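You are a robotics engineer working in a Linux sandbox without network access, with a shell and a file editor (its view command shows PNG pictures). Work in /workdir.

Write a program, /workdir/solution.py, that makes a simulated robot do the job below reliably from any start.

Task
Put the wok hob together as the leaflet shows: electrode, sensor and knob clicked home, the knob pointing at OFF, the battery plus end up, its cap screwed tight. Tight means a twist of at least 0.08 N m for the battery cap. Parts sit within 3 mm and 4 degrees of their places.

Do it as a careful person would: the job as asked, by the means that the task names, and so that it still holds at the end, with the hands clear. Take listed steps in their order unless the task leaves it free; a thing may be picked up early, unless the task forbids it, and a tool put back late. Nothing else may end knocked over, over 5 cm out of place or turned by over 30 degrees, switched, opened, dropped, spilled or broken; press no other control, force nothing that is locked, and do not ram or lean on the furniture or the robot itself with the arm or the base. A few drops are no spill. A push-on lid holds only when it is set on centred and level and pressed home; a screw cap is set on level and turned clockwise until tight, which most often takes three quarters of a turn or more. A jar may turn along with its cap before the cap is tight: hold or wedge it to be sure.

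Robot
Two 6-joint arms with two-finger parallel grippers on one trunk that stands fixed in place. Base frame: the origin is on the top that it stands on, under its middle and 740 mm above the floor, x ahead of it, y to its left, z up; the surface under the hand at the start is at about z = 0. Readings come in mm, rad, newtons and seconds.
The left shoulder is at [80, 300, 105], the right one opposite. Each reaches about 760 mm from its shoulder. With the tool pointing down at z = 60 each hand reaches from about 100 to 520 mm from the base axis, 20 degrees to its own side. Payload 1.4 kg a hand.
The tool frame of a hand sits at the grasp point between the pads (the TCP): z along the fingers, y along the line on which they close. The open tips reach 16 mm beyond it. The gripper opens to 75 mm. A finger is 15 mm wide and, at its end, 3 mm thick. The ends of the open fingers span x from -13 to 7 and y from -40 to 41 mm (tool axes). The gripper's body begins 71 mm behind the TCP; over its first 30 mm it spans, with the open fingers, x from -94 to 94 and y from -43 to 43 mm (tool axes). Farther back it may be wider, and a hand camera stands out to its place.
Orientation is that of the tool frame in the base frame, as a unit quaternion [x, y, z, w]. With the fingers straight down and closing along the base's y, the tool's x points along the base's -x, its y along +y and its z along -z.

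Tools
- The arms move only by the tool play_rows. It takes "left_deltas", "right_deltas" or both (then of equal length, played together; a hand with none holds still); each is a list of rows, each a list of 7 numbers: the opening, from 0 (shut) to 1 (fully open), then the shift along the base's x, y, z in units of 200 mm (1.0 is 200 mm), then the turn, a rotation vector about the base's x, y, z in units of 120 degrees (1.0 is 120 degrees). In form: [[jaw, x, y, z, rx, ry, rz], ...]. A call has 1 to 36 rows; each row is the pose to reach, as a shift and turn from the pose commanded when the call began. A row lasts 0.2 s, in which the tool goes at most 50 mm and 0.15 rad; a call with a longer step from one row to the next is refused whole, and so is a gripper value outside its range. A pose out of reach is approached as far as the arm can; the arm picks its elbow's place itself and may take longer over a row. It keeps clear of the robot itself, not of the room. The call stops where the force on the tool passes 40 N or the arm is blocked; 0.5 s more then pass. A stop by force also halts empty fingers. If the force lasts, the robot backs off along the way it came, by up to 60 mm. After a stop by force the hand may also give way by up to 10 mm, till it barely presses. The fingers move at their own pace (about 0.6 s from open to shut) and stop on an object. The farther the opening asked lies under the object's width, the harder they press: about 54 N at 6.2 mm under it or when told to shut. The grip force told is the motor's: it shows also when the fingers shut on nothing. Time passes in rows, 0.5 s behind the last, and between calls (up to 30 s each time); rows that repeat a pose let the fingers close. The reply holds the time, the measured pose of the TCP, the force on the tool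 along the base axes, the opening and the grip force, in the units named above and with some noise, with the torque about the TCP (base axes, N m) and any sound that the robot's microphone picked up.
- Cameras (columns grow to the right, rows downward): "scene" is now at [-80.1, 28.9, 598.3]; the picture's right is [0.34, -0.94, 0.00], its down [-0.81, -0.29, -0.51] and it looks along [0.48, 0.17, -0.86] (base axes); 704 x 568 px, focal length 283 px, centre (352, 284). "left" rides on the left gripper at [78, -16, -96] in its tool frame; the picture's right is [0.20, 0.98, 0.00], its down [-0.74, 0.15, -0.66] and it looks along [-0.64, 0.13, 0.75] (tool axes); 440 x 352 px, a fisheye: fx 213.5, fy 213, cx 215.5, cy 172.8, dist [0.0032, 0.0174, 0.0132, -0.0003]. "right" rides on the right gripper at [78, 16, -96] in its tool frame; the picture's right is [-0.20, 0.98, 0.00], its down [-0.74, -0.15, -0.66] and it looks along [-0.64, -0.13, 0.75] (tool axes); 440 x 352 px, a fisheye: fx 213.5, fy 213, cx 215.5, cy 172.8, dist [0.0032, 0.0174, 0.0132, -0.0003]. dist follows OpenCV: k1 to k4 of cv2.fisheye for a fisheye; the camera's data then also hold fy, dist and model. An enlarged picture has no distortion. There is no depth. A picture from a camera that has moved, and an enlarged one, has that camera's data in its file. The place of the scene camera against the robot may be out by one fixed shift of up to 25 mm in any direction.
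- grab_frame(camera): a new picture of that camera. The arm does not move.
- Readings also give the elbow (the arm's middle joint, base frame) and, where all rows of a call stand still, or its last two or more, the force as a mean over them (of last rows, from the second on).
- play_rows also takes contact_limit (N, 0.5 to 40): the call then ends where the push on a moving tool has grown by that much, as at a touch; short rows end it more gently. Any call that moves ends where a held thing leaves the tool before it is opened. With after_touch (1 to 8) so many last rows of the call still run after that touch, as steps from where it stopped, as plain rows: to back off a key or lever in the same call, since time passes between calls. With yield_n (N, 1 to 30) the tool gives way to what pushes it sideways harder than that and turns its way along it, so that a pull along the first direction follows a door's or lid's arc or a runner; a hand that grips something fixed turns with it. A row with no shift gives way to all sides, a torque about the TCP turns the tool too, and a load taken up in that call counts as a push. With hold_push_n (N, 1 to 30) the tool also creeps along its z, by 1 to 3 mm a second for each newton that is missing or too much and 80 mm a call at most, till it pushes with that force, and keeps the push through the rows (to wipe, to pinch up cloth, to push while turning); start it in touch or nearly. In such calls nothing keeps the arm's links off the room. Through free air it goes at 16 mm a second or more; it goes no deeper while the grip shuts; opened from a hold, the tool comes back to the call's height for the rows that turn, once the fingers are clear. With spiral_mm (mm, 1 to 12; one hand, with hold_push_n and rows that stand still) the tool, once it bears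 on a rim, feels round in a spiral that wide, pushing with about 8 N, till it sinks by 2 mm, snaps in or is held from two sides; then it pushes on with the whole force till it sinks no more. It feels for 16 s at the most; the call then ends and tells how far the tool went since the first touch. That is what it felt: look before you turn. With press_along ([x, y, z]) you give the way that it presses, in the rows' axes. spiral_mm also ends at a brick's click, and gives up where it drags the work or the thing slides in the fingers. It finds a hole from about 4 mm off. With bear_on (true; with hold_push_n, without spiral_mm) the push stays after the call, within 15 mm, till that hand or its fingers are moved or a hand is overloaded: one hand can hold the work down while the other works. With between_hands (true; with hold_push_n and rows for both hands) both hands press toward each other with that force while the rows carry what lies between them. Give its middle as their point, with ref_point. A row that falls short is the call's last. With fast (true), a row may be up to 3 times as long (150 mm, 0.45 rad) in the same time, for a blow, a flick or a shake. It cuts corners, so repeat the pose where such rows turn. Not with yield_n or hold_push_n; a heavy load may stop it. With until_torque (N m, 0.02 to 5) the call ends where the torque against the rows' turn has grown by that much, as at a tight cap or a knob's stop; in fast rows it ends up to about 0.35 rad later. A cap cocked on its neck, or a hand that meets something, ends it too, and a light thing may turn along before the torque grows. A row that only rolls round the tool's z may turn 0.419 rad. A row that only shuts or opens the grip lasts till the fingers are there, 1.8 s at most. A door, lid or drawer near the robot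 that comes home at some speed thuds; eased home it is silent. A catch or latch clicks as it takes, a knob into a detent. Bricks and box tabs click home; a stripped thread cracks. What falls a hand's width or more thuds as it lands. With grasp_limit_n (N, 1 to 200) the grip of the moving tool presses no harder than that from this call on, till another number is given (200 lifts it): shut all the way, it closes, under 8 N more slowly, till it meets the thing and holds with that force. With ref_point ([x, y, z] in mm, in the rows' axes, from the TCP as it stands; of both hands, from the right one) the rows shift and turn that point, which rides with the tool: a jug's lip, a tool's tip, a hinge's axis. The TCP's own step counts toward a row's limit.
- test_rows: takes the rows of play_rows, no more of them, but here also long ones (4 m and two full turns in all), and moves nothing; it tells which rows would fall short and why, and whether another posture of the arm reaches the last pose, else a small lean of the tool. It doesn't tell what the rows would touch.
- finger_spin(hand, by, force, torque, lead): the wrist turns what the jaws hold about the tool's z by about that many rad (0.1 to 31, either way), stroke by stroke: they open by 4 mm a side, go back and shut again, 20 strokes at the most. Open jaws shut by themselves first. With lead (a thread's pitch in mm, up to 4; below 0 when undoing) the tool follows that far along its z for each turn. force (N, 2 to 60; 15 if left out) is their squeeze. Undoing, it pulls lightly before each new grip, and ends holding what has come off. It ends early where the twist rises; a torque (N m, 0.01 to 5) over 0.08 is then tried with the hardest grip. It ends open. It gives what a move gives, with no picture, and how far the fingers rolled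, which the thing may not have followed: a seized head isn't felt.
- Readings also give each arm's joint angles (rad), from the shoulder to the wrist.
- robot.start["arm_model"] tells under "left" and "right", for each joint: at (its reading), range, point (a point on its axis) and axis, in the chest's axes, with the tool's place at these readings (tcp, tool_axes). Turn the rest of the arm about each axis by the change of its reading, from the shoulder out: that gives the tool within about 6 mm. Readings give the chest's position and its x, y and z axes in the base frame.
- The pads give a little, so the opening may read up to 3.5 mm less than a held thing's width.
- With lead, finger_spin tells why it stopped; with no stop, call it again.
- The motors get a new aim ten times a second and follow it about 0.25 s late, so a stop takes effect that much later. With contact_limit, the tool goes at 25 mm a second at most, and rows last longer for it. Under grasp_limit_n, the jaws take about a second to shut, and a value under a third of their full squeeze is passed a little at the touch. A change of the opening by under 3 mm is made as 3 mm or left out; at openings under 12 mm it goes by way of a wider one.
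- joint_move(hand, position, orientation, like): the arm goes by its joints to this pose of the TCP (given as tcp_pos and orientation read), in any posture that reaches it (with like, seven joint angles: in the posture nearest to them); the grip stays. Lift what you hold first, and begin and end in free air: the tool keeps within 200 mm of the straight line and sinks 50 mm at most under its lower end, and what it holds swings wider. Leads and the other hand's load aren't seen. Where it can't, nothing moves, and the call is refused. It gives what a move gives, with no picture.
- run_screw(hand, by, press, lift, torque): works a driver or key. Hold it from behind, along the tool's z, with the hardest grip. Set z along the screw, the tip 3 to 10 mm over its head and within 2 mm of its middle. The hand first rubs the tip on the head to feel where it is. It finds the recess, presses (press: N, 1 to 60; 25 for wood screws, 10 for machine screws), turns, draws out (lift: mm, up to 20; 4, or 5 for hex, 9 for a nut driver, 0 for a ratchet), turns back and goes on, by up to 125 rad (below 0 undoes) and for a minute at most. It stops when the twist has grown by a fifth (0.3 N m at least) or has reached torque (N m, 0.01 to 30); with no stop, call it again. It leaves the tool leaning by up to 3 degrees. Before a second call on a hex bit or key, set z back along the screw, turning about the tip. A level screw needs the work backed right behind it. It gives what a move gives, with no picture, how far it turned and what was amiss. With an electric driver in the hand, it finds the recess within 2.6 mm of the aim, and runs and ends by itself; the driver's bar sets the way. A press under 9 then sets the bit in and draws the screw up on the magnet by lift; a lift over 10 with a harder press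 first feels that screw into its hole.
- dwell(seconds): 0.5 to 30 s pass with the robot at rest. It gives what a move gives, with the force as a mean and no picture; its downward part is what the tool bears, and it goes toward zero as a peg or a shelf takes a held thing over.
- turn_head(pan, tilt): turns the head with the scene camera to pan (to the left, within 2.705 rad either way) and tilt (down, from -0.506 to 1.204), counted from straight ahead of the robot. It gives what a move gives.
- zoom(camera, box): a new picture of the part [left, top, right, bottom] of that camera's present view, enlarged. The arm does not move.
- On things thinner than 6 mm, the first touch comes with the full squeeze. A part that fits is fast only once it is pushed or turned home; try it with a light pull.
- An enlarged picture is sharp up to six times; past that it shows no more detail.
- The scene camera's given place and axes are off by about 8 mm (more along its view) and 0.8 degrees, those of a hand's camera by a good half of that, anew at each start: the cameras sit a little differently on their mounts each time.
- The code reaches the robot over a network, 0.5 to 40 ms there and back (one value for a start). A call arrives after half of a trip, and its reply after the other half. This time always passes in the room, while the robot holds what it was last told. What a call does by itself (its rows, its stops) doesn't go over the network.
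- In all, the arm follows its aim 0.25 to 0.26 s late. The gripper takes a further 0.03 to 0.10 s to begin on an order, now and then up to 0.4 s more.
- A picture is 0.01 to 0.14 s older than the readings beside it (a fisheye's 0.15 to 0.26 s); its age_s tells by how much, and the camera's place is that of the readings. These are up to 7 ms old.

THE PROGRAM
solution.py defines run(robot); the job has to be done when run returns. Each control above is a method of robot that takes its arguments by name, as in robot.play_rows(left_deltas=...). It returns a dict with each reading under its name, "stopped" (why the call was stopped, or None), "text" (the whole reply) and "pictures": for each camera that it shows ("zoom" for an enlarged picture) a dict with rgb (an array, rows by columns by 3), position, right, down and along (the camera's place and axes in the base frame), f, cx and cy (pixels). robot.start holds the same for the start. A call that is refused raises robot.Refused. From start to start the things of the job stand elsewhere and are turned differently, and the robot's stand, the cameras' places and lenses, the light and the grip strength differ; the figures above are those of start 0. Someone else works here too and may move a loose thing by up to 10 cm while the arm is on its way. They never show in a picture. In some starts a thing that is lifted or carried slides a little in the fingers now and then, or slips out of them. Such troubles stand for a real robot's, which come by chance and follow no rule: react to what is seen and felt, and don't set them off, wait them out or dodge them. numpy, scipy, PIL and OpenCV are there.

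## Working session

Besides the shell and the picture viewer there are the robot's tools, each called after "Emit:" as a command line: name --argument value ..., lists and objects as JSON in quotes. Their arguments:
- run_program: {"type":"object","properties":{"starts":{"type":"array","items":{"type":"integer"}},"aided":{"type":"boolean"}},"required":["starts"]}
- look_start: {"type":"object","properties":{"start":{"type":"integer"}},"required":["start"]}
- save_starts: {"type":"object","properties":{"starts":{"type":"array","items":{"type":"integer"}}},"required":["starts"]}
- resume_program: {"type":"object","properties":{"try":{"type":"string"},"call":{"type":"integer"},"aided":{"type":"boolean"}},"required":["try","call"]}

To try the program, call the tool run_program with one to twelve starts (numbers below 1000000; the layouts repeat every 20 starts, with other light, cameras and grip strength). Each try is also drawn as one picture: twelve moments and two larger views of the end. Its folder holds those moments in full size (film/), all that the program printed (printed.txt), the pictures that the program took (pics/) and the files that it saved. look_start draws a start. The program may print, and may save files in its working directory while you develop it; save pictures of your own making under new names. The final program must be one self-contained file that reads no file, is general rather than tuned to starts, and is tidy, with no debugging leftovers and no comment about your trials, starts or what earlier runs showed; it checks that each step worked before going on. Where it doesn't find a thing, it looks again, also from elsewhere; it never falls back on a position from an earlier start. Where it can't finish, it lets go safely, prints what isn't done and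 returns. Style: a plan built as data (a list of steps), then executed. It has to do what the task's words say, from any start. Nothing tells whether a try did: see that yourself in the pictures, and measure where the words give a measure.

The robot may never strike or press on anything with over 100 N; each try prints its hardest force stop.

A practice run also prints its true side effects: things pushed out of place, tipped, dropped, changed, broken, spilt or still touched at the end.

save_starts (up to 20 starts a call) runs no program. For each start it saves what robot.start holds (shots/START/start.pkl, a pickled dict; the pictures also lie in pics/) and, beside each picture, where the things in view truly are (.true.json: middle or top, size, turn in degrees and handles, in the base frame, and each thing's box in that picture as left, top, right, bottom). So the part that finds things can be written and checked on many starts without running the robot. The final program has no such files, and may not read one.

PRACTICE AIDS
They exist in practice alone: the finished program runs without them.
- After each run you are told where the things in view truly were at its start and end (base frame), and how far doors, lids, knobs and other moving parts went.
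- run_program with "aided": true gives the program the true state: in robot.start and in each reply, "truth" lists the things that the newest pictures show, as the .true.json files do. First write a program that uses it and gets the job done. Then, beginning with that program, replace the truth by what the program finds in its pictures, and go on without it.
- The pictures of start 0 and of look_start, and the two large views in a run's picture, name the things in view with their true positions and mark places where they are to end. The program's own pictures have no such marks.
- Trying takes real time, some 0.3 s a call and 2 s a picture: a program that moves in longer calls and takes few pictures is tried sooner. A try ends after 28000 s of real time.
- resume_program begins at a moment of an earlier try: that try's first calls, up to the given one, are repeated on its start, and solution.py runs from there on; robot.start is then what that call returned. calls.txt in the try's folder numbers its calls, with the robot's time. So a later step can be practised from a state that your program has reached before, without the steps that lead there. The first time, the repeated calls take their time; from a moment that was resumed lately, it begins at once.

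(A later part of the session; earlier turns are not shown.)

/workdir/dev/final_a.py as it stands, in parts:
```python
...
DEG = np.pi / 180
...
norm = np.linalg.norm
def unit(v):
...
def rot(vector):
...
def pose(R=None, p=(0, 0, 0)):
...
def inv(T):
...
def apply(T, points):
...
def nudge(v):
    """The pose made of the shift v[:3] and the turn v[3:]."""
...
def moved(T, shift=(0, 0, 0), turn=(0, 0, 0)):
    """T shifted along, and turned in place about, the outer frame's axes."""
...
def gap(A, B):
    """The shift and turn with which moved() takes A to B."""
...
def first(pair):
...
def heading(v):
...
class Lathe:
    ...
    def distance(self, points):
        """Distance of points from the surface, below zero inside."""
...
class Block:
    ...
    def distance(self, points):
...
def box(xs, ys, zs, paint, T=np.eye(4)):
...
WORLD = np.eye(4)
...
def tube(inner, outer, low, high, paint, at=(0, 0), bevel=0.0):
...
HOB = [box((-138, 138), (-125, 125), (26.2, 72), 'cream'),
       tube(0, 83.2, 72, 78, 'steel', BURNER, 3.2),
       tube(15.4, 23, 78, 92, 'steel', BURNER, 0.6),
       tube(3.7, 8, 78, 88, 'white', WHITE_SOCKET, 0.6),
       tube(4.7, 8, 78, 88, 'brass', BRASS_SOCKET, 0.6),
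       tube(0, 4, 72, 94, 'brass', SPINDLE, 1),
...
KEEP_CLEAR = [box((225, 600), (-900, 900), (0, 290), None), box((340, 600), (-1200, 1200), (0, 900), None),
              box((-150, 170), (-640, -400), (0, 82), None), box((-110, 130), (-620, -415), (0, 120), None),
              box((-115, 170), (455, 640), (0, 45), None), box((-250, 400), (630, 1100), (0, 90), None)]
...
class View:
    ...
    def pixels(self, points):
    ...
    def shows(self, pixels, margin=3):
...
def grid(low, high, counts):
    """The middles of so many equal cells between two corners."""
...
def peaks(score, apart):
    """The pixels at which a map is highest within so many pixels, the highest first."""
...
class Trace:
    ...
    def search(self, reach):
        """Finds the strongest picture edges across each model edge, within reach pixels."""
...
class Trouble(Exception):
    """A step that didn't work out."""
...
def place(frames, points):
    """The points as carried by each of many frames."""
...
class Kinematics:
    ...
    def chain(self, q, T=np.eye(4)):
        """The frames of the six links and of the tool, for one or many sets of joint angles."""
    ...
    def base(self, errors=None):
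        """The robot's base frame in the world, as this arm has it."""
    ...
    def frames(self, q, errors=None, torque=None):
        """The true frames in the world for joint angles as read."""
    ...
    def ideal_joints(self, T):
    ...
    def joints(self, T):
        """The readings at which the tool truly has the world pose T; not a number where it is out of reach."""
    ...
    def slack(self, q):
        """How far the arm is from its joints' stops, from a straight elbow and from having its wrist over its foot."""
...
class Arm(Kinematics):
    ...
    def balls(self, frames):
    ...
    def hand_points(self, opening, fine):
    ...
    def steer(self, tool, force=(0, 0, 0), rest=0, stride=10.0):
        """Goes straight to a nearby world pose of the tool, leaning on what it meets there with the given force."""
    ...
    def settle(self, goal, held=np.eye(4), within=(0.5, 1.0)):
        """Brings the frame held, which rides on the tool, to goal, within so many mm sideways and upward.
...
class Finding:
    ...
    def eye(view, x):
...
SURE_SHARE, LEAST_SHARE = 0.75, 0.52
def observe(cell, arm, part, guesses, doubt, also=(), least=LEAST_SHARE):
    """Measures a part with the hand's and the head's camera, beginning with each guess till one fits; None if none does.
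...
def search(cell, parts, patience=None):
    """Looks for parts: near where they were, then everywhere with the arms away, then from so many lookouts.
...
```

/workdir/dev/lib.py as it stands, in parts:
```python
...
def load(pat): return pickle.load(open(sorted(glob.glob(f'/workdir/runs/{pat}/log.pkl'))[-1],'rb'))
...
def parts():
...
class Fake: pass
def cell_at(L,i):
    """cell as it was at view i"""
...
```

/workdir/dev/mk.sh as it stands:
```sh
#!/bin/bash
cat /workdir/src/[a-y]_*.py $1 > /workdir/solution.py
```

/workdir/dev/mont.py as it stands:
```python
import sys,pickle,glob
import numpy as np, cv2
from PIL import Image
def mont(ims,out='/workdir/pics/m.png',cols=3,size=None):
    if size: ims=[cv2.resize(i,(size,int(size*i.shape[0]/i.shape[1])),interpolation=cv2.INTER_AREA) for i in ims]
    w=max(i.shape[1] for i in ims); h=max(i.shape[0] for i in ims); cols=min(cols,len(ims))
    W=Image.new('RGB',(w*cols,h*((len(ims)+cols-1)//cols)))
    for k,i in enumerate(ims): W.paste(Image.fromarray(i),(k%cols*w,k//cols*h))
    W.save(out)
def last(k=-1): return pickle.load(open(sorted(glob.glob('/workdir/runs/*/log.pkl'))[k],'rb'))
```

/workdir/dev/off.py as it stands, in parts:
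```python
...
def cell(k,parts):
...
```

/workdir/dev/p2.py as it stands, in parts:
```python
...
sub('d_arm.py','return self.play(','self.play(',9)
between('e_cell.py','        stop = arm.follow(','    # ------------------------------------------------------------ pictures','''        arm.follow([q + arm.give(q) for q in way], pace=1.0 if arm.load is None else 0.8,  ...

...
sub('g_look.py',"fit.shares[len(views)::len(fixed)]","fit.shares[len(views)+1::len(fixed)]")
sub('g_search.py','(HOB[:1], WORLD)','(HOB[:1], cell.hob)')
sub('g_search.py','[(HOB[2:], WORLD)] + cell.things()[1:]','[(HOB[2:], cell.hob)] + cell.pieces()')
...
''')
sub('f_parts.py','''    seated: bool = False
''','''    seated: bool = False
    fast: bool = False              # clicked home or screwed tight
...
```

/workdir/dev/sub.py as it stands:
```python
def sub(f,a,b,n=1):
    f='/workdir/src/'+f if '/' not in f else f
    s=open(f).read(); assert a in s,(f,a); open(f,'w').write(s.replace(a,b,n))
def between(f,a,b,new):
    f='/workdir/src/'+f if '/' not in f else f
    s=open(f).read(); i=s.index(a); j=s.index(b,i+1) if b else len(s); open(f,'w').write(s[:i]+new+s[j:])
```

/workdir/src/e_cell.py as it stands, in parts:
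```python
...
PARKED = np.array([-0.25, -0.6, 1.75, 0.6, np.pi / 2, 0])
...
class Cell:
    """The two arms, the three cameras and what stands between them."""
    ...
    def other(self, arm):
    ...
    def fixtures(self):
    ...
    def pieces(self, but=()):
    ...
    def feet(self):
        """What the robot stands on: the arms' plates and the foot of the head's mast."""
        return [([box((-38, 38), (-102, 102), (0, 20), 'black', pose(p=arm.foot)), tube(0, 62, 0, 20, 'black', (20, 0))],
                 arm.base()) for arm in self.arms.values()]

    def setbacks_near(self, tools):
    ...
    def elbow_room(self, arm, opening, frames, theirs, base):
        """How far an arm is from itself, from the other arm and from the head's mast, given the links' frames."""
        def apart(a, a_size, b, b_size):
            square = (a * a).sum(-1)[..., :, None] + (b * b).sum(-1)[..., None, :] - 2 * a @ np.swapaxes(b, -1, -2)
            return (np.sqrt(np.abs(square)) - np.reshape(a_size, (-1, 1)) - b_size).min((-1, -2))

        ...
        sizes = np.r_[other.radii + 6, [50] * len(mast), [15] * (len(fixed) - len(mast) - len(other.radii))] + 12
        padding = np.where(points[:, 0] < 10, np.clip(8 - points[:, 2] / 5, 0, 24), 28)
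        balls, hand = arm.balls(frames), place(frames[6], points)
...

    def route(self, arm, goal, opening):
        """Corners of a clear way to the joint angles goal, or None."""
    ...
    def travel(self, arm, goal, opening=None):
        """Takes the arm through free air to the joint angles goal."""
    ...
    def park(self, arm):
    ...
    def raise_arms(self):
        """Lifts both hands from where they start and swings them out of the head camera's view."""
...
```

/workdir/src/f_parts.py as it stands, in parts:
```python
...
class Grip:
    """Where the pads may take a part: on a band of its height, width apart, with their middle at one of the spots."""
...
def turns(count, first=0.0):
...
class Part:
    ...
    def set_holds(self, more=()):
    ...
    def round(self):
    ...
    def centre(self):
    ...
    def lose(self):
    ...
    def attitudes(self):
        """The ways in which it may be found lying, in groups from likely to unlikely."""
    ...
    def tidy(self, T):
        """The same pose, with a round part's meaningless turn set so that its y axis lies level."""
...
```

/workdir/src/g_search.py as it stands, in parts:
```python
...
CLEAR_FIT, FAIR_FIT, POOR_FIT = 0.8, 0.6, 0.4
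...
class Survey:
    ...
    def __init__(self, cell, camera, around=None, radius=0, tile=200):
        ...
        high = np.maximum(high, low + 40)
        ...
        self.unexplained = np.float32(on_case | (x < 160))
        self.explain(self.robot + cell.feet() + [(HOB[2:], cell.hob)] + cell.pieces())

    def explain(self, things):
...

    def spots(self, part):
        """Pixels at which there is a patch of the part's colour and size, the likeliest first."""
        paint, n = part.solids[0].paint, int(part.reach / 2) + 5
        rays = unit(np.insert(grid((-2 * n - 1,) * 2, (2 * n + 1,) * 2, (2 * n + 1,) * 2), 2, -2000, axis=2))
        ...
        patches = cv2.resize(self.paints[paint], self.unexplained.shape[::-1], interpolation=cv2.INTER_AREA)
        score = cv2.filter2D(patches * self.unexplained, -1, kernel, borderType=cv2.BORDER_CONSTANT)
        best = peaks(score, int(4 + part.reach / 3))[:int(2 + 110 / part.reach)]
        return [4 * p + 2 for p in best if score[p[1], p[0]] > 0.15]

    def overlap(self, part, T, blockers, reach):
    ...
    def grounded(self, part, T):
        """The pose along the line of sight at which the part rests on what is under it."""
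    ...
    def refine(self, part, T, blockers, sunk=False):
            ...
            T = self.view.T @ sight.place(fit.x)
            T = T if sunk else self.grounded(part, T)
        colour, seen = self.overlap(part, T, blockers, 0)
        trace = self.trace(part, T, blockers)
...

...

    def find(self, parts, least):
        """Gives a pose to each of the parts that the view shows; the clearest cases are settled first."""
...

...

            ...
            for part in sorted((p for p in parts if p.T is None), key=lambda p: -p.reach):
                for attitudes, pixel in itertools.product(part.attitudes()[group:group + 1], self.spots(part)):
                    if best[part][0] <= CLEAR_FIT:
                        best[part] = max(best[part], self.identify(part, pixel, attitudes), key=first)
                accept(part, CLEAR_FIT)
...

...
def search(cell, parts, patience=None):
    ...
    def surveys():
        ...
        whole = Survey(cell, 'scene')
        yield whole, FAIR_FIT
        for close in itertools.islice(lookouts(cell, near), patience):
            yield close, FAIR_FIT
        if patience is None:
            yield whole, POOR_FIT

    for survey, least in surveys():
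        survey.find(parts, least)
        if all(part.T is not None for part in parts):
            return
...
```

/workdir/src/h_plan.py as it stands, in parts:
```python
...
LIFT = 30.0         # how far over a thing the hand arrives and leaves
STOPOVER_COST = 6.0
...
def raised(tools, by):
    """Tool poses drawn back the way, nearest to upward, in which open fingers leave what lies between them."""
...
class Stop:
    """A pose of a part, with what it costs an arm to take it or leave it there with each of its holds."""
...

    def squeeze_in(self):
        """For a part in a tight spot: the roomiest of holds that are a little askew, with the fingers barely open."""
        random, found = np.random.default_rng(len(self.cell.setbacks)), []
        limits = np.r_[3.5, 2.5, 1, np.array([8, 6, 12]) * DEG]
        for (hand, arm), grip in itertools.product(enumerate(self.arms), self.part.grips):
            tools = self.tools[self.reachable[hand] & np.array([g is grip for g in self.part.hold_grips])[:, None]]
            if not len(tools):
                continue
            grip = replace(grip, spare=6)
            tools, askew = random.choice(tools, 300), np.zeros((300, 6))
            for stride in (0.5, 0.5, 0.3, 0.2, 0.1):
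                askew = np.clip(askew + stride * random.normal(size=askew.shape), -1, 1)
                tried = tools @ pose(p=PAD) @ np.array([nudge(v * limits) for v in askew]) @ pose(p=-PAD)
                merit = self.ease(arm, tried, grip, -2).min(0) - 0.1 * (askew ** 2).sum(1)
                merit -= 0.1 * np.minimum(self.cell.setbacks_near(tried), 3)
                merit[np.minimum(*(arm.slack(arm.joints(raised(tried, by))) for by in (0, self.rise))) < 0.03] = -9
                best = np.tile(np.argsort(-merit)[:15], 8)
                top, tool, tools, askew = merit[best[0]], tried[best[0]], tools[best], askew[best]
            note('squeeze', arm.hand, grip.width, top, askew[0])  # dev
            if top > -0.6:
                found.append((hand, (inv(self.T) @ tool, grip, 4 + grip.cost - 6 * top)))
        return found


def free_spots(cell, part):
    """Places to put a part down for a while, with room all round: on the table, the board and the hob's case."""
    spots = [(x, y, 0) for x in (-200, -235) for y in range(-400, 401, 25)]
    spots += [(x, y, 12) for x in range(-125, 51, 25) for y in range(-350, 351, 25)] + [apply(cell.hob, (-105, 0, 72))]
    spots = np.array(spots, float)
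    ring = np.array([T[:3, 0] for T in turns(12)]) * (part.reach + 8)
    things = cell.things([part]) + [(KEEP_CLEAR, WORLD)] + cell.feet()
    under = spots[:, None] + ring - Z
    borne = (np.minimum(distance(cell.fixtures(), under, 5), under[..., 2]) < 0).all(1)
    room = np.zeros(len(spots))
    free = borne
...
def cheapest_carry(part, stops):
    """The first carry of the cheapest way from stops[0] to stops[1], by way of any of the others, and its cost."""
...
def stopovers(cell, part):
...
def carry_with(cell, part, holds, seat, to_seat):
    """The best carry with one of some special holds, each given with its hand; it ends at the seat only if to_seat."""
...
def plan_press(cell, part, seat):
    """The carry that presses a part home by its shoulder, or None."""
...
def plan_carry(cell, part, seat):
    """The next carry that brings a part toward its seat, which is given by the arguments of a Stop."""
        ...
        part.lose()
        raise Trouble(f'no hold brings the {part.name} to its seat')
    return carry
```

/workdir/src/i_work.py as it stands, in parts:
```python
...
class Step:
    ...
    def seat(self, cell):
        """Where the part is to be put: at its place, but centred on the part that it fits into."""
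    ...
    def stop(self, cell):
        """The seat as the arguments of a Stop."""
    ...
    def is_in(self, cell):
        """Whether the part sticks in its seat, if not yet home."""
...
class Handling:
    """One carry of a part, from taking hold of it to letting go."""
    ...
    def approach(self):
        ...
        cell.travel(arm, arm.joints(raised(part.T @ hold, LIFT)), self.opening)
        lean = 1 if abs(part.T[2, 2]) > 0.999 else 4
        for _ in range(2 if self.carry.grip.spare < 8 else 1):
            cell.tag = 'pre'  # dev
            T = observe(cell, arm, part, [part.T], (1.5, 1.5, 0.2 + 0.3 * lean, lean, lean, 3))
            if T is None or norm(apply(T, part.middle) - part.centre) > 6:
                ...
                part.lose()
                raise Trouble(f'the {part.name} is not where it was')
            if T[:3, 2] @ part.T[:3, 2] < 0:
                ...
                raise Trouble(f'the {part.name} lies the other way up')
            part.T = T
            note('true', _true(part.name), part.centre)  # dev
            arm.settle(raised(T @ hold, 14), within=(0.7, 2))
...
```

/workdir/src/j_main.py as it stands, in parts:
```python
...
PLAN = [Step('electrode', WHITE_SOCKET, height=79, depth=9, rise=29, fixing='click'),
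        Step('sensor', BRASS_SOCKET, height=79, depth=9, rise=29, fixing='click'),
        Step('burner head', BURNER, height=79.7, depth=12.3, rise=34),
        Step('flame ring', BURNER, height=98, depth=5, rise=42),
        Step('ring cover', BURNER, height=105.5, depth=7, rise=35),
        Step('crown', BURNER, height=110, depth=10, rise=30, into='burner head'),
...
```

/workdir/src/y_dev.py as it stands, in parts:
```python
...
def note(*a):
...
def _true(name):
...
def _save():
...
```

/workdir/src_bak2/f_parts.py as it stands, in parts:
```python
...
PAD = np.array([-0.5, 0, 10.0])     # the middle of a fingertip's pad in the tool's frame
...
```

```bash
cd /workdir; cp -r src src_bak8; cd dev; cat > ed.py <<'EOF'
from sub import *
# search on top of other parts
sub('g_search.py','''        self.explain(self.robot + cell.feet() + [(HOB[2:], cell.hob)] + cell.pieces())
''','''        self.explain(self.robot + cell.feet())
        self.in_sight = self.unexplained.copy()
        self.explain([(HOB[2:], cell.hob)] + cell.pieces())
''')
sub('g_search.py','''    def spots(self, part):
        """Pixels at which there is a patch of the part's colour and size, the likeliest first."""
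''','''    def spots(self, part, thorough):
        """Pixels at which there is a patch of the part's colour and size, the likeliest first, and then its seat.

        A thorough search also takes in the tops of other parts and all round the seat."""
''')
sub('g_search.py','''        score = cv2.filter2D(patches * self.unexplained, -1, kernel, borderType=cv2.BORDER_CONSTANT)
        best = peaks(score, int(4 + part.reach / 3))[:int(2 + 110 / part.reach)]
        return [4 * p + 2 for p in best if score[p[1], p[0]] > 0.15]
''','''        found = []
        for area in [self.unexplained] + [self.in_sight] * thorough:
            score = cv2.filter2D(patches * area, -1, kernel, borderType=cv2.BORDER_CONSTANT)
            best = peaks(score, int(4 + part.reach / 3))[:int(2 + 110 / part.reach)]
            found += [4 * p + 2 for p in best if score[p[1], p[0]] > 0.15]
        if part.seat is not None:
            around = grid((-100, -100), (100, 100), [5 if thorough and part.reach < 40 else 1] * 2).reshape(-1, 2)
            found += [p for p in self.view.pixels(apply(part.seat, part.middle)) + around if self.view.shows(p)]
        return found
''')
sub('g_search.py','''            T = T if sunk else self.grounded(part, T)
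''','''            sunk = sunk and part.radius * norm(T[:2, 2]) < 1.5
            T = T if sunk else self.grounded(part, T)
''')
sub('g_search.py','def find(self, parts, least):','def find(self, parts, least, thorough=False):')
sub('g_search.py','''                for attitudes, pixel in itertools.product(part.attitudes()[group:group + 1], self.spots(part)):
                    if best[part][0] <= CLEAR_FIT:
''','''                for attitudes, pixel in itertools.product(part.attitudes()[group:group + 1], self.spots(part, thorough)):
                    if best[part][0] <= CLEAR_FIT:
''')
sub('g_search.py','''        yield whole, FAIR_FIT
        for close''','''        yield whole, FAIR_FIT
        if near:
            yield whole, CLEAR_FIT, True
        for close''')
sub('g_search.py','''            yield whole, POOR_FIT

    for survey, least in surveys():
        survey.find(parts, least)
''','''            yield whole, POOR_FIT, True

    for survey, *terms in surveys():
        survey.find(parts, *terms)
''')
# approach
sub('i_work.py','''        lean = 1 if abs(part.T[2, 2]) > 0.999 else 4
''','''        lean = 1 if abs(part.T[2, 2]) > 0.999 else 4
        doubt = 1.5, 1.5, 0.2 + 0.3 * lean, lean, lean, 3
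''')
between('i_work.py','''            T = observe(cell, arm, part, [part.T], (1.5, 1.5, 0.2 + 0.3 * lean''','''            part.T = T
            note('true\'''','''            T = observe(cell, arm, part, [part.T], doubt)
            surprise = T is not None and (norm(apply(T, part.middle) - part.centre) > 6 or T[:3, 2] @ part.T[:3, 2] < 0)
            if surprise:
                T = observe(cell, arm, part, [T], doubt, least=(SURE_SHARE + LEAST_SHARE) / 2)
            if T is None:
                note('true', _true(part.name), part.centre)  # dev
                part.lose()
                raise Trouble(f'the {part.name} is not where it was')
            if surprise:
                part.T = part.tidy(T)
                raise Trouble(f'the {part.name} lies otherwise than it seemed')
''')
# shove
between('h_plan.py','def plan_carry(',None,'''def plan_carry(cell, part, seat):
    """The next carry that brings a part toward its seat, which is given by the arguments of a Stop, or None."""
    part.set_holds()
    stops = [Stop(cell, part, part.T), Stop(cell, part, *seat)]
    carry, cost = cheapest_carry(part, stops)
    if cost > STOPOVER_COST + 6:
        carry, cost = cheapest_carry(part, stops + stopovers(cell, part))
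    if carry is None and part.squeezes < 3:
        part.squeezes += 1
        carry = carry_with(cell, part, stops[0].squeeze_in(), seat, False)
    return carry


def ways_out(cell, part, foot):
    """The shifts by which a part that rests on the point foot can slide, those that end most in the open first."""
    things = cell.things([part]) + cell.feet() + [(KEEP_CLEAR, WORLD)]
    shifts = np.array([T[:3, 0] * length for T in turns(24) for length in (25, 55)])
    path = apply(part.T, part.hull) + 3 * Z + np.multiply.outer(np.linspace(0, 1, 8), shifts[:, None])
    room = distance(things, path, 2).min(2)
    borne = (distance(cell.fixtures(), foot + shifts - 3 * Z, 5) < 0) | (foot[2] < 3)
    shifts = shifts[borne & (room > room[0] - 1).all(0)]
    around = foot + [T[:3, 0] * (part.reach + out) + Z * out for T in turns(16) for out in (10, 30, 50)]
    columns = [([tube(0, 80, -50, 150, None, arm.foot)], arm.base()) for arm in cell.arms.values()]
    openness = distance(things + columns, around + shifts[:, None], 10).mean(1) + shifts[:, 0] / 200
    return shifts[np.argsort(-openness)]


def plan_shove(cell, part):
    """An arm, a pose of its shut fingertips behind the part and the shift that slides the part into the open, or None."""
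    random, hull = np.random.default_rng(len(cell.setbacks)), apply(part.T, part.hull)
    foot, shut = np.r_[part.centre[:2], hull[:, 2].min()], Grip(0, (), spare=0)
    for shift, arm in itertools.product(ways_out(cell, part, foot), cell.arms.values()):
        way = unit(shift)
        behind = foot + 8 * Z + way * (((hull - foot) @ way).min() - 9)
        tools = np.array([pose(rot(way * lean * DEG) @ rot(random.uniform(-0.35, 0.35, 3)) @ rot(Z * heading(way)), behind)
                          @ face @ pose(rot(Y * np.pi)) @ pose(p=-PAD) for lean in range(-70, 71) for face in turns(4)])
        ease = np.ones(len(tools))
        for offset in np.outer((0, 0.5, 1), shift):
            at = pose(p=offset) @ tools
            ease = np.min([ease] + [10 * arm.slack(arm.joints(raised(at, by))) - 0.5 for by in (0, LIFT)], 0)
            room = Stop(cell, part, moved(part.T, offset)).ease(arm, at[ease > 0], shut, 0).min(0)
            ease[ease > 0] = np.minimum(ease[ease > 0], room)
        if ease.max() > 0:
            note('SHOVE', part.name, arm.hand, shift, ease.max(), (ease > 0).sum())  # dev
            return arm, tools[ease.argmax()], shift
    return None


''')
sub('f_parts.py','''    presses: int = 0
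''','''    presses: int = 0
    squeezes: int = 0
''')
open('/workdir/src/i_work.py','a').write('''def shove(cell, part):
    """Slides a part that no hold gets at into the open."""
    plan, part.squeezes = plan_shove(cell, part), 0
    try:
        if plan is None:
            raise Trouble(f'no hold brings the {part.name} to its seat')
        arm, tool, shift = plan
        cell.setbacks.append(tool)
        cell.park(cell.other(arm))
        cell.travel(arm, arm.joints(raised(tool, LIFT)), 0)
        if observe(cell, arm, part, [part.T], (1.5, 1.5, 1, 3, 3, 3)) is None:
            raise Trouble(f'the {part.name} is not where it was')
        with suppress(Trouble):
            for offset in np.linspace(0, shift, int(norm(shift) / 8)):
                if norm(arm.settle(moved(tool, offset), within=(2.5, 1.2))) > 6:
                    break
        arm.steer(raised(moved(arm.tool, -4 * unit(shift)), LIFT))
    finally:
        part.lose()


''')
between('j_main.py','''        press = part.shoulder and''','''    part.seated = step''','''        press = part.shoulder and step.is_in(cell) and plan_press(cell, part, step.stop(cell))
        carry = press or plan_carry(cell, part, step.stop(cell))
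        if carry:
            Handling(cell, step, carry).run()
        else:
            shove(cell, part)
''')
EOF
python3 ed.py; tail -c 900 ../src/i_work.py | head -5; grep -n -B4 "^def shove" ../src/i_work.py
cat > f6.py <<'EOF'
from lib import *
import sys,lib
out=[]; lib.note=lambda *a: out.append(a)
for run,i,name,T in pickle.load(open(sys.argv[1],'rb')):
    L=load(run); c=cell_at(L,i); p=c.parts[name]; p.T=T; st=[x for x in PLAN if x.part==name][0]
    txt=f'{run} {name} {p.centre.round()} feet {[round(norm((apply(a.base(),a.foot)-p.centre)[:2])) for a in c.arms.values()]}'
    for k in range(4):
        t=time.time(); pl=plan_shove(c,p)
        if pl is None: txt+=' NOSHOVE'; break
        arm,tool,shift=pl; txt+=f' | {out[-1][2:]} z{tool[:3,2].round(2)} {time.time()-t:.0f}s route {c.route(arm,arm.joints(raised(tool,LIFT)),75) is not None}'
        p.T=moved(p.T,shift*0.9); p.squeezes=0
        if plan_carry(c,p,st.stop(c)): txt+=f' OK {out[-1][2]:.1f} sq{p.squeezes}'; break
    print(txt,flush=True)
EOF
export OMP_NUM_THREADS=1 OPENBLAS_NUM_THREADS=1
(python3 f6.py fails1.pkl > o1 2>&1 &  python3 f6.py fails2.pkl > o2 2>&1; wait); cat o1 o2 | sed 's/np.float64//g; s/np.int64//g; s/array//g'
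```

```text
t(cell, T), _true(part.name))  # dev


def shove(cell, part):
    """Slides a part that no hold gets at into the open."""
363-            part.T = part.tidy(T)
364-        note('PUT', part.name, T is not None and self.step.offset(cell, T), _true(part.name))  # dev
365-
366-
367:def shove(cell, part):
025_start99 crown cover [-240. -380.    8.] feet [653, 96] | ('right', ([17.68, 17.68,  0.  ]), (0.007374936250684527), (1)) z[-0.19  0.58 -0.79] 4s route True OK 16.5 sq1
025_start99 battery cap [-244.  239.   13.] feet [63, 575] NOSHOVE
025_start73 knob [-236.  117.   13.] feet [79, 547] NOSHOVE
024_start60 battery [-239. -441.   25.] feet [618, 77] NOSHOVE
025_start80 battery [-249. -440.   25.] feet [615, 67] NOSHOVE
025_start79 battery cap [-235.  292.   13.] feet [67, 628] | ('left', ([ -6.47, -24.15,   0.  ]), (0.03922648016876356), (1)) z[-0.7  -0.11 -0.7 ] 10s route True NOSHOVE
025_start80 knob [-254.  186.   14.] feet [70, 620] NOSHOVE
025_start78 battery [-244. -424.   25.] feet [600, 72] NOSHOVE
025_start75 sensor [-265. -316.    6.] feet [642, 72] NOSHOVE
025_start74 knob [-243.  192.   13.] feet [80, 625] | ('left', ([ -0., -25.,   0.]), (0.01982297533838846), (1)) z[-0.62  0.05 -0.79] 10s route True NOSHOVE
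024_start66 knob [-242.  192.   14.] feet [74, 626] | ('left', ([ 12.5 , -21.65,   0.  ]), (0.07385052286663836), (1)) z[-0.56 -0.42 -0.71] 6s route True | ('left', ([-12.5 , -21.65,   0.  ]), (0.05115844943614149), (1)) z[-0.48 -0.09 -0.88] 11s route True NOSHOVE
```

```bash
cd /workdir/dev; cat > f7.py <<'EOF'
from lib import *
import sys,lib
def apart(a, a_size, b, b_size):
    square = (a * a).sum(-1)[..., :, None] + (b * b).sum(-1)[..., None, :] - 2 * a @ np.swapaxes(b, -1, -2)
    return (np.sqrt(np.abs(square)) - np.reshape(a_size, (-1, 1)) - b_size)
for run,i,name,T in pickle.load(open('fails1.pkl','rb'))+pickle.load(open('fails2.pkl','rb')):
    L=load(run); c=cell_at(L,i); part=c.parts[name]; part.T=T
    random, hull = np.random.default_rng(0), apply(part.T, part.hull)
    foot = np.r_[part.centre[:2], hull[:, 2].min()]
    arm=min(c.arms.values(),key=lambda a:norm(apply(a.base(),a.foot)-foot)); out=unit((foot-apply(arm.base(),arm.foot))*[1,1,0])
    ws=ways_out(c,part,foot); print(run,name,foot.round(),len(ws))
    for shift in ws[:40]:
        way = unit(shift)
        if not -.1<way@out<.5 or norm(shift)<30: continue
        behind = foot + 8 * Z + way * (((hull - foot) @ way).min() - 9)
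        tools = np.array([pose(rot(way * lean * DEG) @ rot(random.uniform(-0.35, 0.35, 3)) @ rot(Z * heading(way)), behind)
                          @ face @ pose(rot(Y * np.pi)) @ pose(p=-PAD) for lean in list(range(-70, 71))*3 for face in turns(4)])
        q=arm.joints(tools); ok=arm.slack(q)>.05; q=q[ok]; tools=tools[ok]
        if not len(q): print('   none reachable'); continue
        fr=arm.frames(q); pts=arm.hand_points(0,False); B=arm.balls(fr); H=place(fr[6],pts)
        D=apart(H,0,B[:,:9],arm.radii[:9]).min(2)
        cam=pts[:,0]>=10; tip=~cam&(pts[:,2]>-16)
        hand=c.room(arm,q,pts[~tip],c.things()+c.feet(),30,0,PARKED)[0]
        terms=np.stack([D[:,tip].min(1),D[:,~tip&~cam].min(1),D[:,cam].min(1)-20,apart(H,0,B[:,9:13],arm.radii[9:13]).min((1,2))+10,hand+10,distance(c.feet(),H[:,tip],30).min(1)+10],1)
        k=terms.min(1).argmax(); print('   ',round(way@out,2),len(q),terms[k].round(),'z',tools[k][:3,2].round(2),'x',tools[k][:3,0].round(2))
EOF
python3 f7.py
```

```text
025_start99 crown cover [-240. -380.   -0.] 22
    0.48 785 [ 34.  27.  83. 124.  23.  23.] z [-0.09  0.64 -0.77] x [-0.74 -0.55 -0.38]
    0.23 708 [ 38.  52.  98. 116.  27.  26.] z [-0.58  0.41 -0.7 ] x [0.52 0.85 0.06]
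    0.29 719 [ 40.  31.  72. 124.  30.  40.] z [-0.43  0.33 -0.84] x [-0.32 -0.92 -0.2 ]
    -0.03 708 [ 47.  50.  93. 117.  30.  30.] z [-0.42  0.46 -0.78] x [0.56 0.81 0.18]
025_start99 battery cap [-244.  239.   -0.] 26
    0.49 846 [  5.   9.  60. 115.  10.  24.] z [-0.62 -0.29 -0.73] x [-0.01 -0.92  0.38]
    0.27 840 [  8.  20.  82. 120.   8.   5.] z [-0.11  0.74 -0.66] x [-0.86 -0.41 -0.31]
    0.02 839 [ 12.  22.  21. 115.  12.  10.] z [-0.36  0.52 -0.77] x [0.4  0.83 0.38]
025_start73 knob [-236.  117.   -0.] 26
    0.33 863 [ 20.  14.  84. 122.  27.   4.] z [ 0.03  0.64 -0.76] x [-0.74 -0.5  -0.45]
    0.08 849 [ 26.  15.  85. 123.  24.   8.] z [-0.1   0.55 -0.83] x [-0.64 -0.68 -0.37]
024_start60 battery [-239. -441.   -0.] 41
    0.4 845 [ 21.  24.  70. 122.  21.  35.] z [-0.5   0.42 -0.76] x [-0.42 -0.88 -0.21]
    0.37 752 [ 21.  27.  64. 118.  22.  40.] z [-0.64 -0.16 -0.75] x [ 0.12 -0.99  0.1 ]
    0.15 787 [ 24.  32.  92. 117.  27.  38.] z [-0.56  0.39 -0.73] x [0.42 0.9  0.16]
    0.11 802 [ 25.  38.  98. 119.  26.  40.] z [-0.7  -0.13 -0.71] x [-0.13  0.99 -0.05]
025_start80 battery [-249. -440.   -0.] 34
    0.39 789 [ 11.  13.  46. 117.  19.  29.] z [-0.56 -0.36 -0.74] x [ 0.22 -0.93  0.29]
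    0.37 809 [ 11.  13.  49. 117.  14.  25.] z [-0.65  0.01 -0.76] x [-0.27 -0.94  0.22]
    0.12 777 [ 15.  18.  76. 122.  17.  29.] z [-0.62  0.01 -0.79] x [ 0.3   0.93 -0.23]
    0.14 797 [ 15.  16.  46. 117.  21.  34.] z [-0.55 -0.34 -0.76] x [ 0.18 -0.94  0.28]
025_start79 battery cap [-235.  292.   -0.] 28
    0.46 905 [  8.   9.  62. 115.  15.   8.] z [-0.24 -0.61 -0.76] x [ 0.65 -0.68  0.34]
    0.3 831 [ 12.  13.  47. 116.  15.  33.] z [-0.6   0.18 -0.78] x [0.04 0.98 0.19]
    0.21 859 [ 14.  21.  67. 119.  35.  19.] z [-0.4  -0.5  -0.77] x [-0.63  0.76 -0.17]
    -0.05 826 [ 19.  23.  84. 120.  31.  24.] z [-0.64 -0.13 -0.76] x [ 0.47 -0.85 -0.25]
025_start80 knob [-254.  186.   -0.] 28
    0.46 734 [ 10.  12.  57. 115.  12.  28.] z [-0.63 -0.16 -0.76] x [-0.22 -0.9   0.37]
    0.3 755 [ 14.  14.  59. 119.  30.  21.] z [-0.47 -0.35 -0.81] x [-0.57  0.82 -0.02]
    0.22 759 [ 17.  17.  72. 116.  20.  36.] z [-0.62 -0.02 -0.78] x [-0.2  -0.96  0.19]
    0.04 732 [ 21.  26.  71. 118.  35.  27.] z [-0.5  -0.38 -0.78] x [-0.55  0.84 -0.06]
025_start78 battery [-244. -424.   -0.] 39
    0.35 795 [ 16.  19.  64. 121.  18.  35.] z [-0.6   0.17 -0.78] x [-0.14 -0.98 -0.1 ]
    0.42 786 [ 15.  18.  55. 119.  21.  30.] z [-0.57 -0.26 -0.78] x [ 0.3  -0.95  0.1 ]
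    0.17 738 [ 19.  26.  80. 116.  21.  34.] z [-0.68 -0.   -0.73] x [-0.25  0.94  0.23]
    0.09 782 [ 20.  29.  88. 120.  23.  39.] z [-0.67 -0.01 -0.75] x [ 0.1   0.99 -0.1 ]
    -0.09 800 [ 23.  27.  86. 119.  26.  38.] z [-0.62 -0.15 -0.77] x [-0.31  0.95  0.06]
025_start75 sensor [-265. -316.   -0.] 31
    0.39 716 [ 15.  18.  76. 122.  32.  34.] z [-0.6  -0.24 -0.77] x [-0.07  0.97 -0.25]
    0.14 759 [ 22.  22.  71. 121.  30.  40.] z [-0.62  0.1  -0.78] x [ 0.   -0.99 -0.13]
025_start74 knob [-243.  192.   -0.] 34
    0.46 801 [ 19.  22.  74. 122.  34.  24.] z [-0.22 -0.63 -0.74] x [-0.62  0.68 -0.39]
    0.3 758 [ 25.  22.  74. 123.  25.  40.] z [-0.53 -0.31 -0.79] x [ 0.02  0.92 -0.38]
    0.22 732 [ 26.  31.  75. 120.  30.  29.] z [-0.4  -0.5  -0.77] x [-0.63  0.76 -0.17]
    0.04 802 [ 32.  30.  87. 118.  26.  40.] z [-0.59 -0.1  -0.8 ] x [-0.02 -0.99  0.14]
    -0.04 732 [ 33.  33.  77. 119.  34.  35.] z [-0.49 -0.33 -0.81] x [-0.52  0.85 -0.04]
024_start66 knob [-242.  192.    0.] 30
    0.49 846 [ 12.  17.  69. 121.  28.  19.] z [-0.22 -0.63 -0.74] x [-0.62  0.68 -0.39]
    0.25 777 [ 19.  22.  56. 116.  22.  23.] z [-0.58 -0.25 -0.78] x [-0.57  0.81  0.16]
    0.27 774 [ 19.  18.  67. 122.  19.  40.] z [-0.54 -0.29 -0.79] x [-0.    0.94 -0.35]
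    -0.01 776 [ 25.  32.  74. 118.  29.  31.] z [-0.5  -0.38 -0.78] x [-0.55  0.84 -0.06]
```

```bash
cd /workdir/dev; cat > t20.py <<'EOF'
def run(robot):
    c=Cell(robot); c.raise_arms(); arm=c.arms['left']; rnd=np.random.default_rng(0); res=[]
    while len(res)<160:
        az=rnd.uniform(-.8,.8); out=rot(Z*az)@X; way=np.cross(Z,out)
        R=rot(way*rnd.uniform(10,60)*DEG)@rot(out*rnd.uniform(-40,40)*DEG)@rot(Z*rnd.uniform(0,7))@rot(Y*np.pi)
        h=rnd.choice([8,38]); op=rnd.choice([0,0,45])
        tools=np.array([pose(R,arm.foot+out*r+Z*h)@pose(p=-PAD) for r in np.linspace(145,40,36)])
        q=arm.ideal_joints(tools); ok=np.cumprod(arm.slack(q)>0)>0
        if ok.sum()<30: continue
        tools=tools[ok]
        rows=[[op/75,*gap(arm.aim,T)/np.repeat([200,120*DEG],3)] for T in tools]
        try: r=robot.test_rows(left_deltas=np.array(rows).tolist())
        except robot.Refused as e: print(e); continue
        res.append((tools,op,r['text']))
        if len(res)<3: print(r['text'][:600])
    _pickle.dump(res,open('probe.pkl','wb')); _save()
EOF
./mk.sh t20.py
```

```text
(no output)
```

Emit:
run_program --starts '[13]' --aided true

```text
start 13: the program ran to its end; ended at 12 s after 162 calls; force stops 0; side effects: none; picture: runs/027_start13/film.png
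truly, at the start (base frame, mm): burner head middle [464.0, -75.0, 32.0], turned -90.0 degrees; flame ring middle [464.0, -208.0, 19.0], turned -90.0 degrees; ring cover middle [336.0, -208.0, 19.0], turned -90.0 degrees; inner flame crown middle [369.0, -40.0, 23.0], turned 75.0 degrees; inner flame cover middle [257.0, -67.0, 20.0], turned -162.0 degrees; wok stand middle [408.0, 401.0, 49.0], turned -179.0 degrees; knob collar middle [262.0, 390.0, 17.0], turned -90.0 degrees; hob battery middle [188.0, -274.0, 25.0], turned 158.0 degrees; spark electrode middle [206.0, -130.0, 6.0], turned -24.0 degrees; flame sensor middle [182.0, -191.0, 7.0], turned -61.0 degrees; hob knob middle [186.0, 274.0, 13.0], turned 53.0 degrees; battery cap middle [197.0, 440.0, 13.0], turned -167.0 degrees; orange t-shirt middle [368.0, -378.0, 36.0], its own corners (two of the hem, then the upper outer ends) [[372.0, -457.0, 5.0], [364.0, -385.0, 5.0], [466.0, -329.0, 5.0], [291.0, -433.0, 5.0]], the middle of its top edge [391.0, -294.0, 9.0], 21% lying open; washing basket middle [377.0, -381.0, 40.0], turned 0.0 degrees; wok hob case middle [372.0, 130.0, 53.0], turned -90.0 degrees; wok hob work board middle [372.0, 130.0, 13.0], turned -90.0 degrees
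truly, at the end (base frame, mm): burner head middle [464.0, -75.0, 32.0], turned -90.0 degrees; flame ring middle [464.0, -208.0, 19.0], turned -90.0 degrees; ring cover middle [336.0, -208.0, 19.0], turned -90.0 degrees; inner flame crown middle [369.0, -40.0, 23.0], turned 75.0 degrees; inner flame cover middle [257.0, -67.0, 20.0], turned -162.0 degrees; wok stand middle [408.0, 401.0, 49.0], turned -179.0 degrees; knob collar middle [262.0, 390.0, 17.0], turned -90.0 degrees; hob battery middle [188.0, -274.0, 25.0], turned 158.0 degrees; spark electrode middle [206.0, -130.0, 6.0], turned -24.0 degrees; flame sensor middle [182.0, -191.0, 7.0], turned -61.0 degrees; hob knob middle [186.0, 274.0, 13.0], turned 53.0 degrees; battery cap middle [197.0, 440.0, 13.0], turned -167.0 degrees; orange t-shirt middle [368.0, -378.0, 36.0], its own corners (two of the hem, then the upper outer ends) [[372.0, -457.0, 5.0], [364.0, -385.0, 5.0], [466.0, -329.0, 5.0], [291.0, -433.0, 5.0]], the middle of its top edge [391.0, -294.0, 9.0], 21% lying open; washing basket middle [377.0, -381.0, 40.0], turned 0.0 degrees; gas rail leaflet middle [641.0, 365.0, 133.0], turned -90.0 degrees; wok hob case middle [372.0, 130.0, 53.0], turned -90.0 degrees
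left hand would fall short: row 17, 18, 19, 20, 21, 22, 23, 24, 25, 26, 27, 28, 29, 30, 31, 32, 33, 34, 35, 36 (row 17: the arm would meet the robot's body; short by 5.0 mm and 0.0 rad; no clear posture reaches the last pose from here; it does with the tool turned by [-0.227, 0.122, -0.052] rad about the base axes)
left hand would fall short: row 10, 11, 12, 13, 14, 15, 16, 17, 18, 19, 20, 21, 22, 23, 24, 25, 26, 27, 28, 29, 30, 31, 32, 33, 34, 35, 36 (row 10: the arm would meet the robot's body; short by 6.0 mm and 0.0 rad; no clear posture reaches the last pose from here)
```

```bash
cd /workdir/dev; cat > f8.py <<'EOF'
from lib import *
L=load('027_start13'); r=Fake(); r.start=L['start']; c=Cell(r); arm=c.arms['left']
res=pickle.load(open('/workdir/runs/027_start13/probe.pkl','rb')); rows=[]
for tools,op,txt in res:
    m=re.search(r'\(row (\d+): ([^;]*)',txt)
    k=int(m[1])-1 if m else len(tools)-1
    q=arm.ideal_joints(tools[k:k+1]); fr=arm.chain(q); pts=arm.hand_points(op,True); H=place(fr[6],pts)[0]; B=arm.balls(fr)[0]
    D=(norm(H[:,None]-B[:9],axis=2)-arm.radii[:9]); cam=pts[:,0]>=10; tip=~cam&(pts[:,2]>-16); fin=~cam&~tip&(pts[:,2]>-66); palm=~cam&~tip&~fin
    rad=norm((H-arm.foot)[:,:2],axis=1)
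    rows.append((k,op,tools[k][2,3],norm((apply(tools[k],PAD)-arm.foot)[:2]),*[D[s].min() for s in (tip,fin,palm,cam)],*[rad[s].min() for s in (tip,fin,palm,cam)],c.elbow_room(arm,op,fr,c.arms['right'].chain(PARKED),np.eye(4))[0],*tools[k][:3,2]*100,m[2][-20:] if m else 'none'))
rows.sort(key=lambda r:r[12])
for r in rows[::3]+rows[-6:]: print(np.round(r[:-1]).astype(int),r[-1])
EOF
python3 f8.py
```

```text
[ 25  45  46  70   8  25  47  -4  59  82 109  61 -32 -61 -20 -77] eet the robot's body
[ 27   0  45  64   6  24  51  -2  56  80 113  73 -30 -52 -56 -64] eet the robot's body
[ 11   0  17 112  56  56  59  -1 106 110 116  43 -29 -15 -37 -92] eet the robot's body
[ 13  45  17 106  50  62  68   1  99 114 127  51 -27 -39  -7 -92] eet the robot's body
[ 27   0  17  64   8  19  30   2  57  70  87  43 -26 -44 -21 -87] eet the robot's body
[ 15  45  15 100  34  42  62   2  81  94 118  66 -26 -41 -57 -71] eet the robot's body
[  8   0  18 121  64  70  75   3 114 123 135  52 -25 -29  20 -94] eet the robot's body
[ 27   0  45  64   8  18  41   1  57  75 101  66 -25 -67 -28 -69] eet the robot's body
[ 13  45  47 106  32  34  36   4  85  91  98  40 -24 -37   3 -93] eet the robot's body
[ 16   0  15  97  42  49  55   4  91 100 112  72 -23 -22  69 -69] eet the robot's body
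[  3   0  17 136  79  81  84   5 130 134 142  56 -23 -27  32 -91] eet the robot's body
[ 16   0  48  97  38  42  41   6  90  99 101  42 -22 -27 -21 -94] eet the robot's body
[ 35   0  13  40 -15   9  42  37  32  61  98  95 -20 -73  51 -46] none
[ 33   0  47  46 -11  -5   4  26  39  51  63  62 -18 -32  42 -85] eet the robot's body
[ 25   0  47  70  10   6   4  30  64  67  59  76 -17 -21  35 -91] eet the robot's body
[ 34   0  14  43 -11   5  19  45  35  56  78 100 -16 -43  69 -58] eet the robot's body
[ 15   0  18 100  44  44  39  15  94  98  97  65 -13 -11 -26 -96] eet the robot's body
[ 27  45  16  64  -6   7  17  36  45  62  78  89 -11 -61 -13 -78] eet the robot's body
[ 15   0  16 100  44  55  57  18  94 107 115  84 -10 -20  60 -78] eet the robot's body
[ 17   0  18  94  39  32  12  30  89  89  72  79  -9 -28   9 -96] eet the robot's body
[ 31   0  16  52  -4  15  28  34  45  66  87  85  -8 -67 -16 -73] eet the robot's body
[ 18   0  46  91  32  27  14  63  85  88  74 120  -7  -1  65 -76] eet the robot's body
[ 18  45  16  91  16  14  15  56  65  69  73 104  -6 -30  53 -79] eet the robot's body
[ 30   0  15  55  -1  17  24  53  47  68  85 109  -5 -66  32 -68] eet the robot's body
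[ 16   0  17  97  42  38  16  46  92  95  78 101  -5 -35  -1 -94] eet the robot's body
[ 29   0  45  58   1  10  18  53  51  66  77 109  -4  -6  76 -64] eet the robot's body
[ 16   0  46  97  41  33  17  41  94  93  79  82  -4 -45  38 -81] eet the robot's body
[ 30  45  14  55   2  17  39  41  48  71  98  98  -3 -75  31 -58] eet the robot's body
[ 11   0  18 112  56  42  18  97 108 101  79 155  -3 -18  17 -97] eet the robot's body
[ 23  45  15  76   3  12  19  91  54  67  80 147  -2 -49  44 -75] eet the robot's body
[ 27   0  46  64   6  15  20  26  57  71  78  66  -2 -44 -40 -80] eet the robot's body
[ 22  45  16  79   4  15  21  84  56  69  82 141  -1 -40 -43 -81] eet the robot's body
[ 10   0  48 115  54  38  19  94 110 100  79 138   0 -17   2 -98] eet the robot's body
[ 24   0  15  73  17  27  19  93  66  78  79 149   1 -59  36 -73] eet the robot's body
[ 14   0  47 103  46  38  23 103  99 100  81 158   2  -6  48 -88] eet the robot's body
[ 20  45  46  85   8  18  29 110  61  75  87 162   3 -51 -31 -80] eet the robot's body
[ 27   0  46  64   8  15  24  35  58  72  85  75   3 -57  12 -81] eet the robot's body
[ 27   0  15  64   9  28  33  72  58  79  94 129   5 -72  18 -67] eet the robot's body
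[ 20  45  44  85  10  24  43  51  62  80 105 121   7 -37  74 -55] eet the robot's body
[ 19   0  16  88  33  44  30  94  83  97  92 151   9 -46 -32 -83] eet the robot's body
[ 24   0  14  73  21  33  32  85  68  83  90 140  11 -73 -33 -59] eet the robot's body
[ 20   0  16  85  30  44  35 100  80  96  96 158  13 -53 -34 -77] eet the robot's body
[  0   0  45 145  83 105 123  43 137 161 194 156  15 -51  60 -62]  is at the shoulder)
[  7   0  46 124  68  59  41  92 121 119 103 147  20  22 -62 -75] eet the robot's body
[ 14   0  45 103  44  50  44  58  96 107 104 114  23 -67 -11 -73] eet the robot's body
[  0   0  45 145  85 102 101  60 139 159 173 159  32 -73   1 -68]  is at the shoulder)
[  0   0  45 145  78  67  61 179 135 129 120 239  40 -32 -63 -71]  is at the shoulder)
[ 10   0  45 115  57  72  74  70 110 129 138 143  42 -28  69 -67] eet the robot's body
[  0   0  16 145  87  87  73 168 138 143 135 230  54 -57   0 -82]  is at the shoulder)
[  0   0  45 145  84  84  74 143 138 140 136 204  60  -8  68 -73]  is at the shoulder)
[  0  45  45 145  67  79  95 178 123 140 156 241  63 -59  29 -75]  is at the shoulder)
[  0  45  15 145  72  85  99 159 124 141 160 215  67 -46  56 -68]  is at the shoulder)
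[  0   0  45 145  84  98  95 119 138 155 162 179  74 -60  42 -68]  is at the shoulder)
[  0   0  14 145  89 108 108 169 140 162 171 225  86 -75  22 -62]  is at the shoulder)
[  0   0  45 145  88  99  90 144 140 156 154 214  69 -70  10 -71]  is at the shoulder)
[  0   0  16 145  90 101  90 174 141 156 152 236  69 -49  41 -77]  is at the shoulder)
[  0   0  45 145  84  98  95 119 138 155 162 179  74 -60  42 -68]  is at the shoulder)
[  0   0  45 145  87 101  97 149 141 157 158 209  77 -48 -48 -74]  is at the shoulder)
[  0   0  14 145  89 108 110 183 140 162 173 249  85 -64 -45 -62]  is at the shoulder)
[  0   0  14 145  89 108 108 169 140 162 171 225  86 -75  22 -62]  is at the shoulder)
```

```bash
cd /workdir/dev; cat > ed.py <<'EOF'
from sub import *
sub('e_cell.py',"box((-38, 38), (-102, 102), (0, 20), 'black'","box((-38, 38), (-102, 102), (-9, 3), 'black'")
sub('e_cell.py',"np.clip(8 - points[:, 2] / 5, 0, 24)","np.clip(2 - points[:, 2] / 3, 0, 24)")
between('h_plan.py','''    def squeeze_in(self):''','''def free_spots''','''    def squeeze_in(self):
        """For a part in a tight spot: the roomiest of holds that are a little askew, with the fingers barely open."""
        found = []
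        for (hand, arm), grip in itertools.product(enumerate(self.arms), self.part.grips):
            tools = self.tools[self.reachable[hand] & np.array([g is grip for g in self.part.hold_grips])[:, None]]
            if len(tools):
                grip = replace(grip, spare=6)
                merit, tool = roomiest([self], arm, grip, tools, np.r_[3.5, 2.5, 1, np.array([8, 6, 12]) * DEG])
                note('squeeze', arm.hand, grip.width, merit)  # dev
                if merit > -0.6:
                    found.append((hand, (inv(self.T) @ tool, grip, 4 + grip.cost - 6 * merit)))
        return found


def roomiest(stops, arm, grip, tools, limits):
    """The merit and the pose of the tool, within limits of one of the given ones, that has most room at all the stops."""
    cell = stops[0].cell
    random = np.random.default_rng(len(cell.setbacks))
    tools, askew = random.choice(tools, 300), np.zeros((300, 6))
    for stride in (0.5, 0.5, 0.3, 0.2, 0.1):
        askew = np.clip(askew + stride * random.normal(size=askew.shape), -1, 1)
        tried = tools @ pose(p=PAD) @ np.array([nudge(v * limits) for v in askew]) @ pose(p=-PAD)
        merit = np.ones(len(tried))
        for stop in stops:
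            at = stop.T @ inv(stops[0].T) @ tried
            merit[np.minimum(*(arm.slack(arm.joints(raised(at, by))) for by in (0, stop.rise))) < 0.03] = -9
            merit[merit > -9] = np.minimum(merit[merit > -9], stop.ease(arm, at[merit > -9], grip, -2).min(0))
        merit -= 0.1 * (askew ** 2).sum(1) + 0.1 * np.minimum(cell.setbacks_near(tried), 3)
        best = np.tile(np.argsort(-merit)[:15], 8)
        tools, askew = tools[best], askew[best]
    return merit[best[0]], tried[best[0]]


''')
between('h_plan.py','def plan_shove(',None,'''def plan_shove(cell, part):
    """An arm, a pose of its shut fingertips behind the part and the shift that slides the part into the open, or None."""
    hull = apply(part.T, part.hull)
    foot, shut = np.r_[part.centre[:2], hull[:, 2].min()], Grip(0, (), spare=0)
    for shift, arm in itertools.product(ways_out(cell, part, foot), cell.arms.values()):
        way = unit(shift)
        behind = foot + 8 * Z + way * (((hull - foot) @ way).min() - 9)
        tools = [pose(rot(way * lean * DEG) @ rot(Z * heading(way)), behind) @ face @ pose(rot(Y * np.pi)) @ pose(p=-PAD)
                 for lean in range(-60, 61, 10) for face in turns(4)]
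        stops = [Stop(cell, part, moved(part.T, offset)) for offset in np.linspace(0, shift, 3)]
        merit, tool = roomiest(stops, arm, shut, tools, np.r_[2, 2, 2, np.full(3, 25 * DEG)])
        note('SHOVE', part.name, arm.hand, shift, merit)  # dev
        if merit > -0.3:
            return arm, tool, shift
    return None


''')
EOF
python3 ed.py
export OMP_NUM_THREADS=1 OPENBLAS_NUM_THREADS=1
python3 - <<'EOF'
from lib import *
L=load('026_start93'); c=cell_at(L,246); p=c.parts['knob']; T=moved(p.T,np.array([-243.6,150.9,13.48])-p.centre)
f=pickle.load(open('fails1.pkl','rb')); pickle.dump(f+[('026_start93',246,'knob',T)],open('fails1.pkl','wb'))
EOF
(python3 f6.py fails1.pkl > o1 2>&1 &  python3 f6.py fails2.pkl > o2 2>&1; wait); cat o1 o2 | sed 's/np.float64//g; s/np.int64//g; s/array//g' | sed -E 's/([0-9]\.[0-9][0-9])[0-9]+/\1/g'
```

```text
025_start99 crown cover [-240. -380.    8.] feet [653, 96] | ('right', ([ -0., -25.,   0.]), (0.39)) z[-0.69 -0.06 -0.72] 19s route True OK 14.4 sq1
025_start99 battery cap [-244.  239.   13.] feet [63, 575] | ('left', ([17.68, 17.68,  0.  ]), (-0.01)) z[-0.31  0.74 -0.6 ] 83s route True OK 14.3 sq1
025_start73 knob [-236.  117.   13.] feet [79, 547] | ('left', ([47.63, 27.5 ,  0.  ]), (-0.21)) z[-0.19  0.64 -0.74] 34s route True OK 12.8 sq1
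024_start60 battery [-239. -441.   25.] feet [618, 77] NOSHOVE
026_start93 knob [-244.  151.   13.] feet [56, 580] NOSHOVE
025_start80 battery [-249. -440.   25.] feet [615, 67] NOSHOVE
025_start79 battery cap [-235.  292.   13.] feet [67, 628] | ('left', ([ 14.24, -53.13,   0.  ]), (-0.27)) z[-0.69 -0.21 -0.7 ] 70s route True OK 13.1 sq1
025_start80 knob [-254.  186.   14.] feet [70, 620] | ('left', ([ 12.5 , -21.65,   0.  ]), (-0.21)) z[-0.6  -0.44 -0.67] 61s route True OK 17.9 sq1
025_start78 battery [-244. -424.   25.] feet [600, 72] | ('right', ([ 12.5 , -21.65,   0.  ]), (-0.16)) z[-0.6  -0.42 -0.68] 66s route True OK 16.2 sq1
025_start75 sensor [-265. -316.    6.] feet [642, 72] NOSHOVE
025_start74 knob [-243.  192.   13.] feet [80, 625] | ('left', ([ 38.89, -38.89,   0.  ]), (-0.13)) z[-0.54 -0.45 -0.71] 23s route True OK 5.8 sq0
024_start66 knob [-242.  192.   14.] feet [74, 626] | ('left', ([ 27.5 , -47.63,   0.  ]), (-0.03)) z[-0.55 -0.54 -0.64] 27s route True OK 14.4 sq0
```

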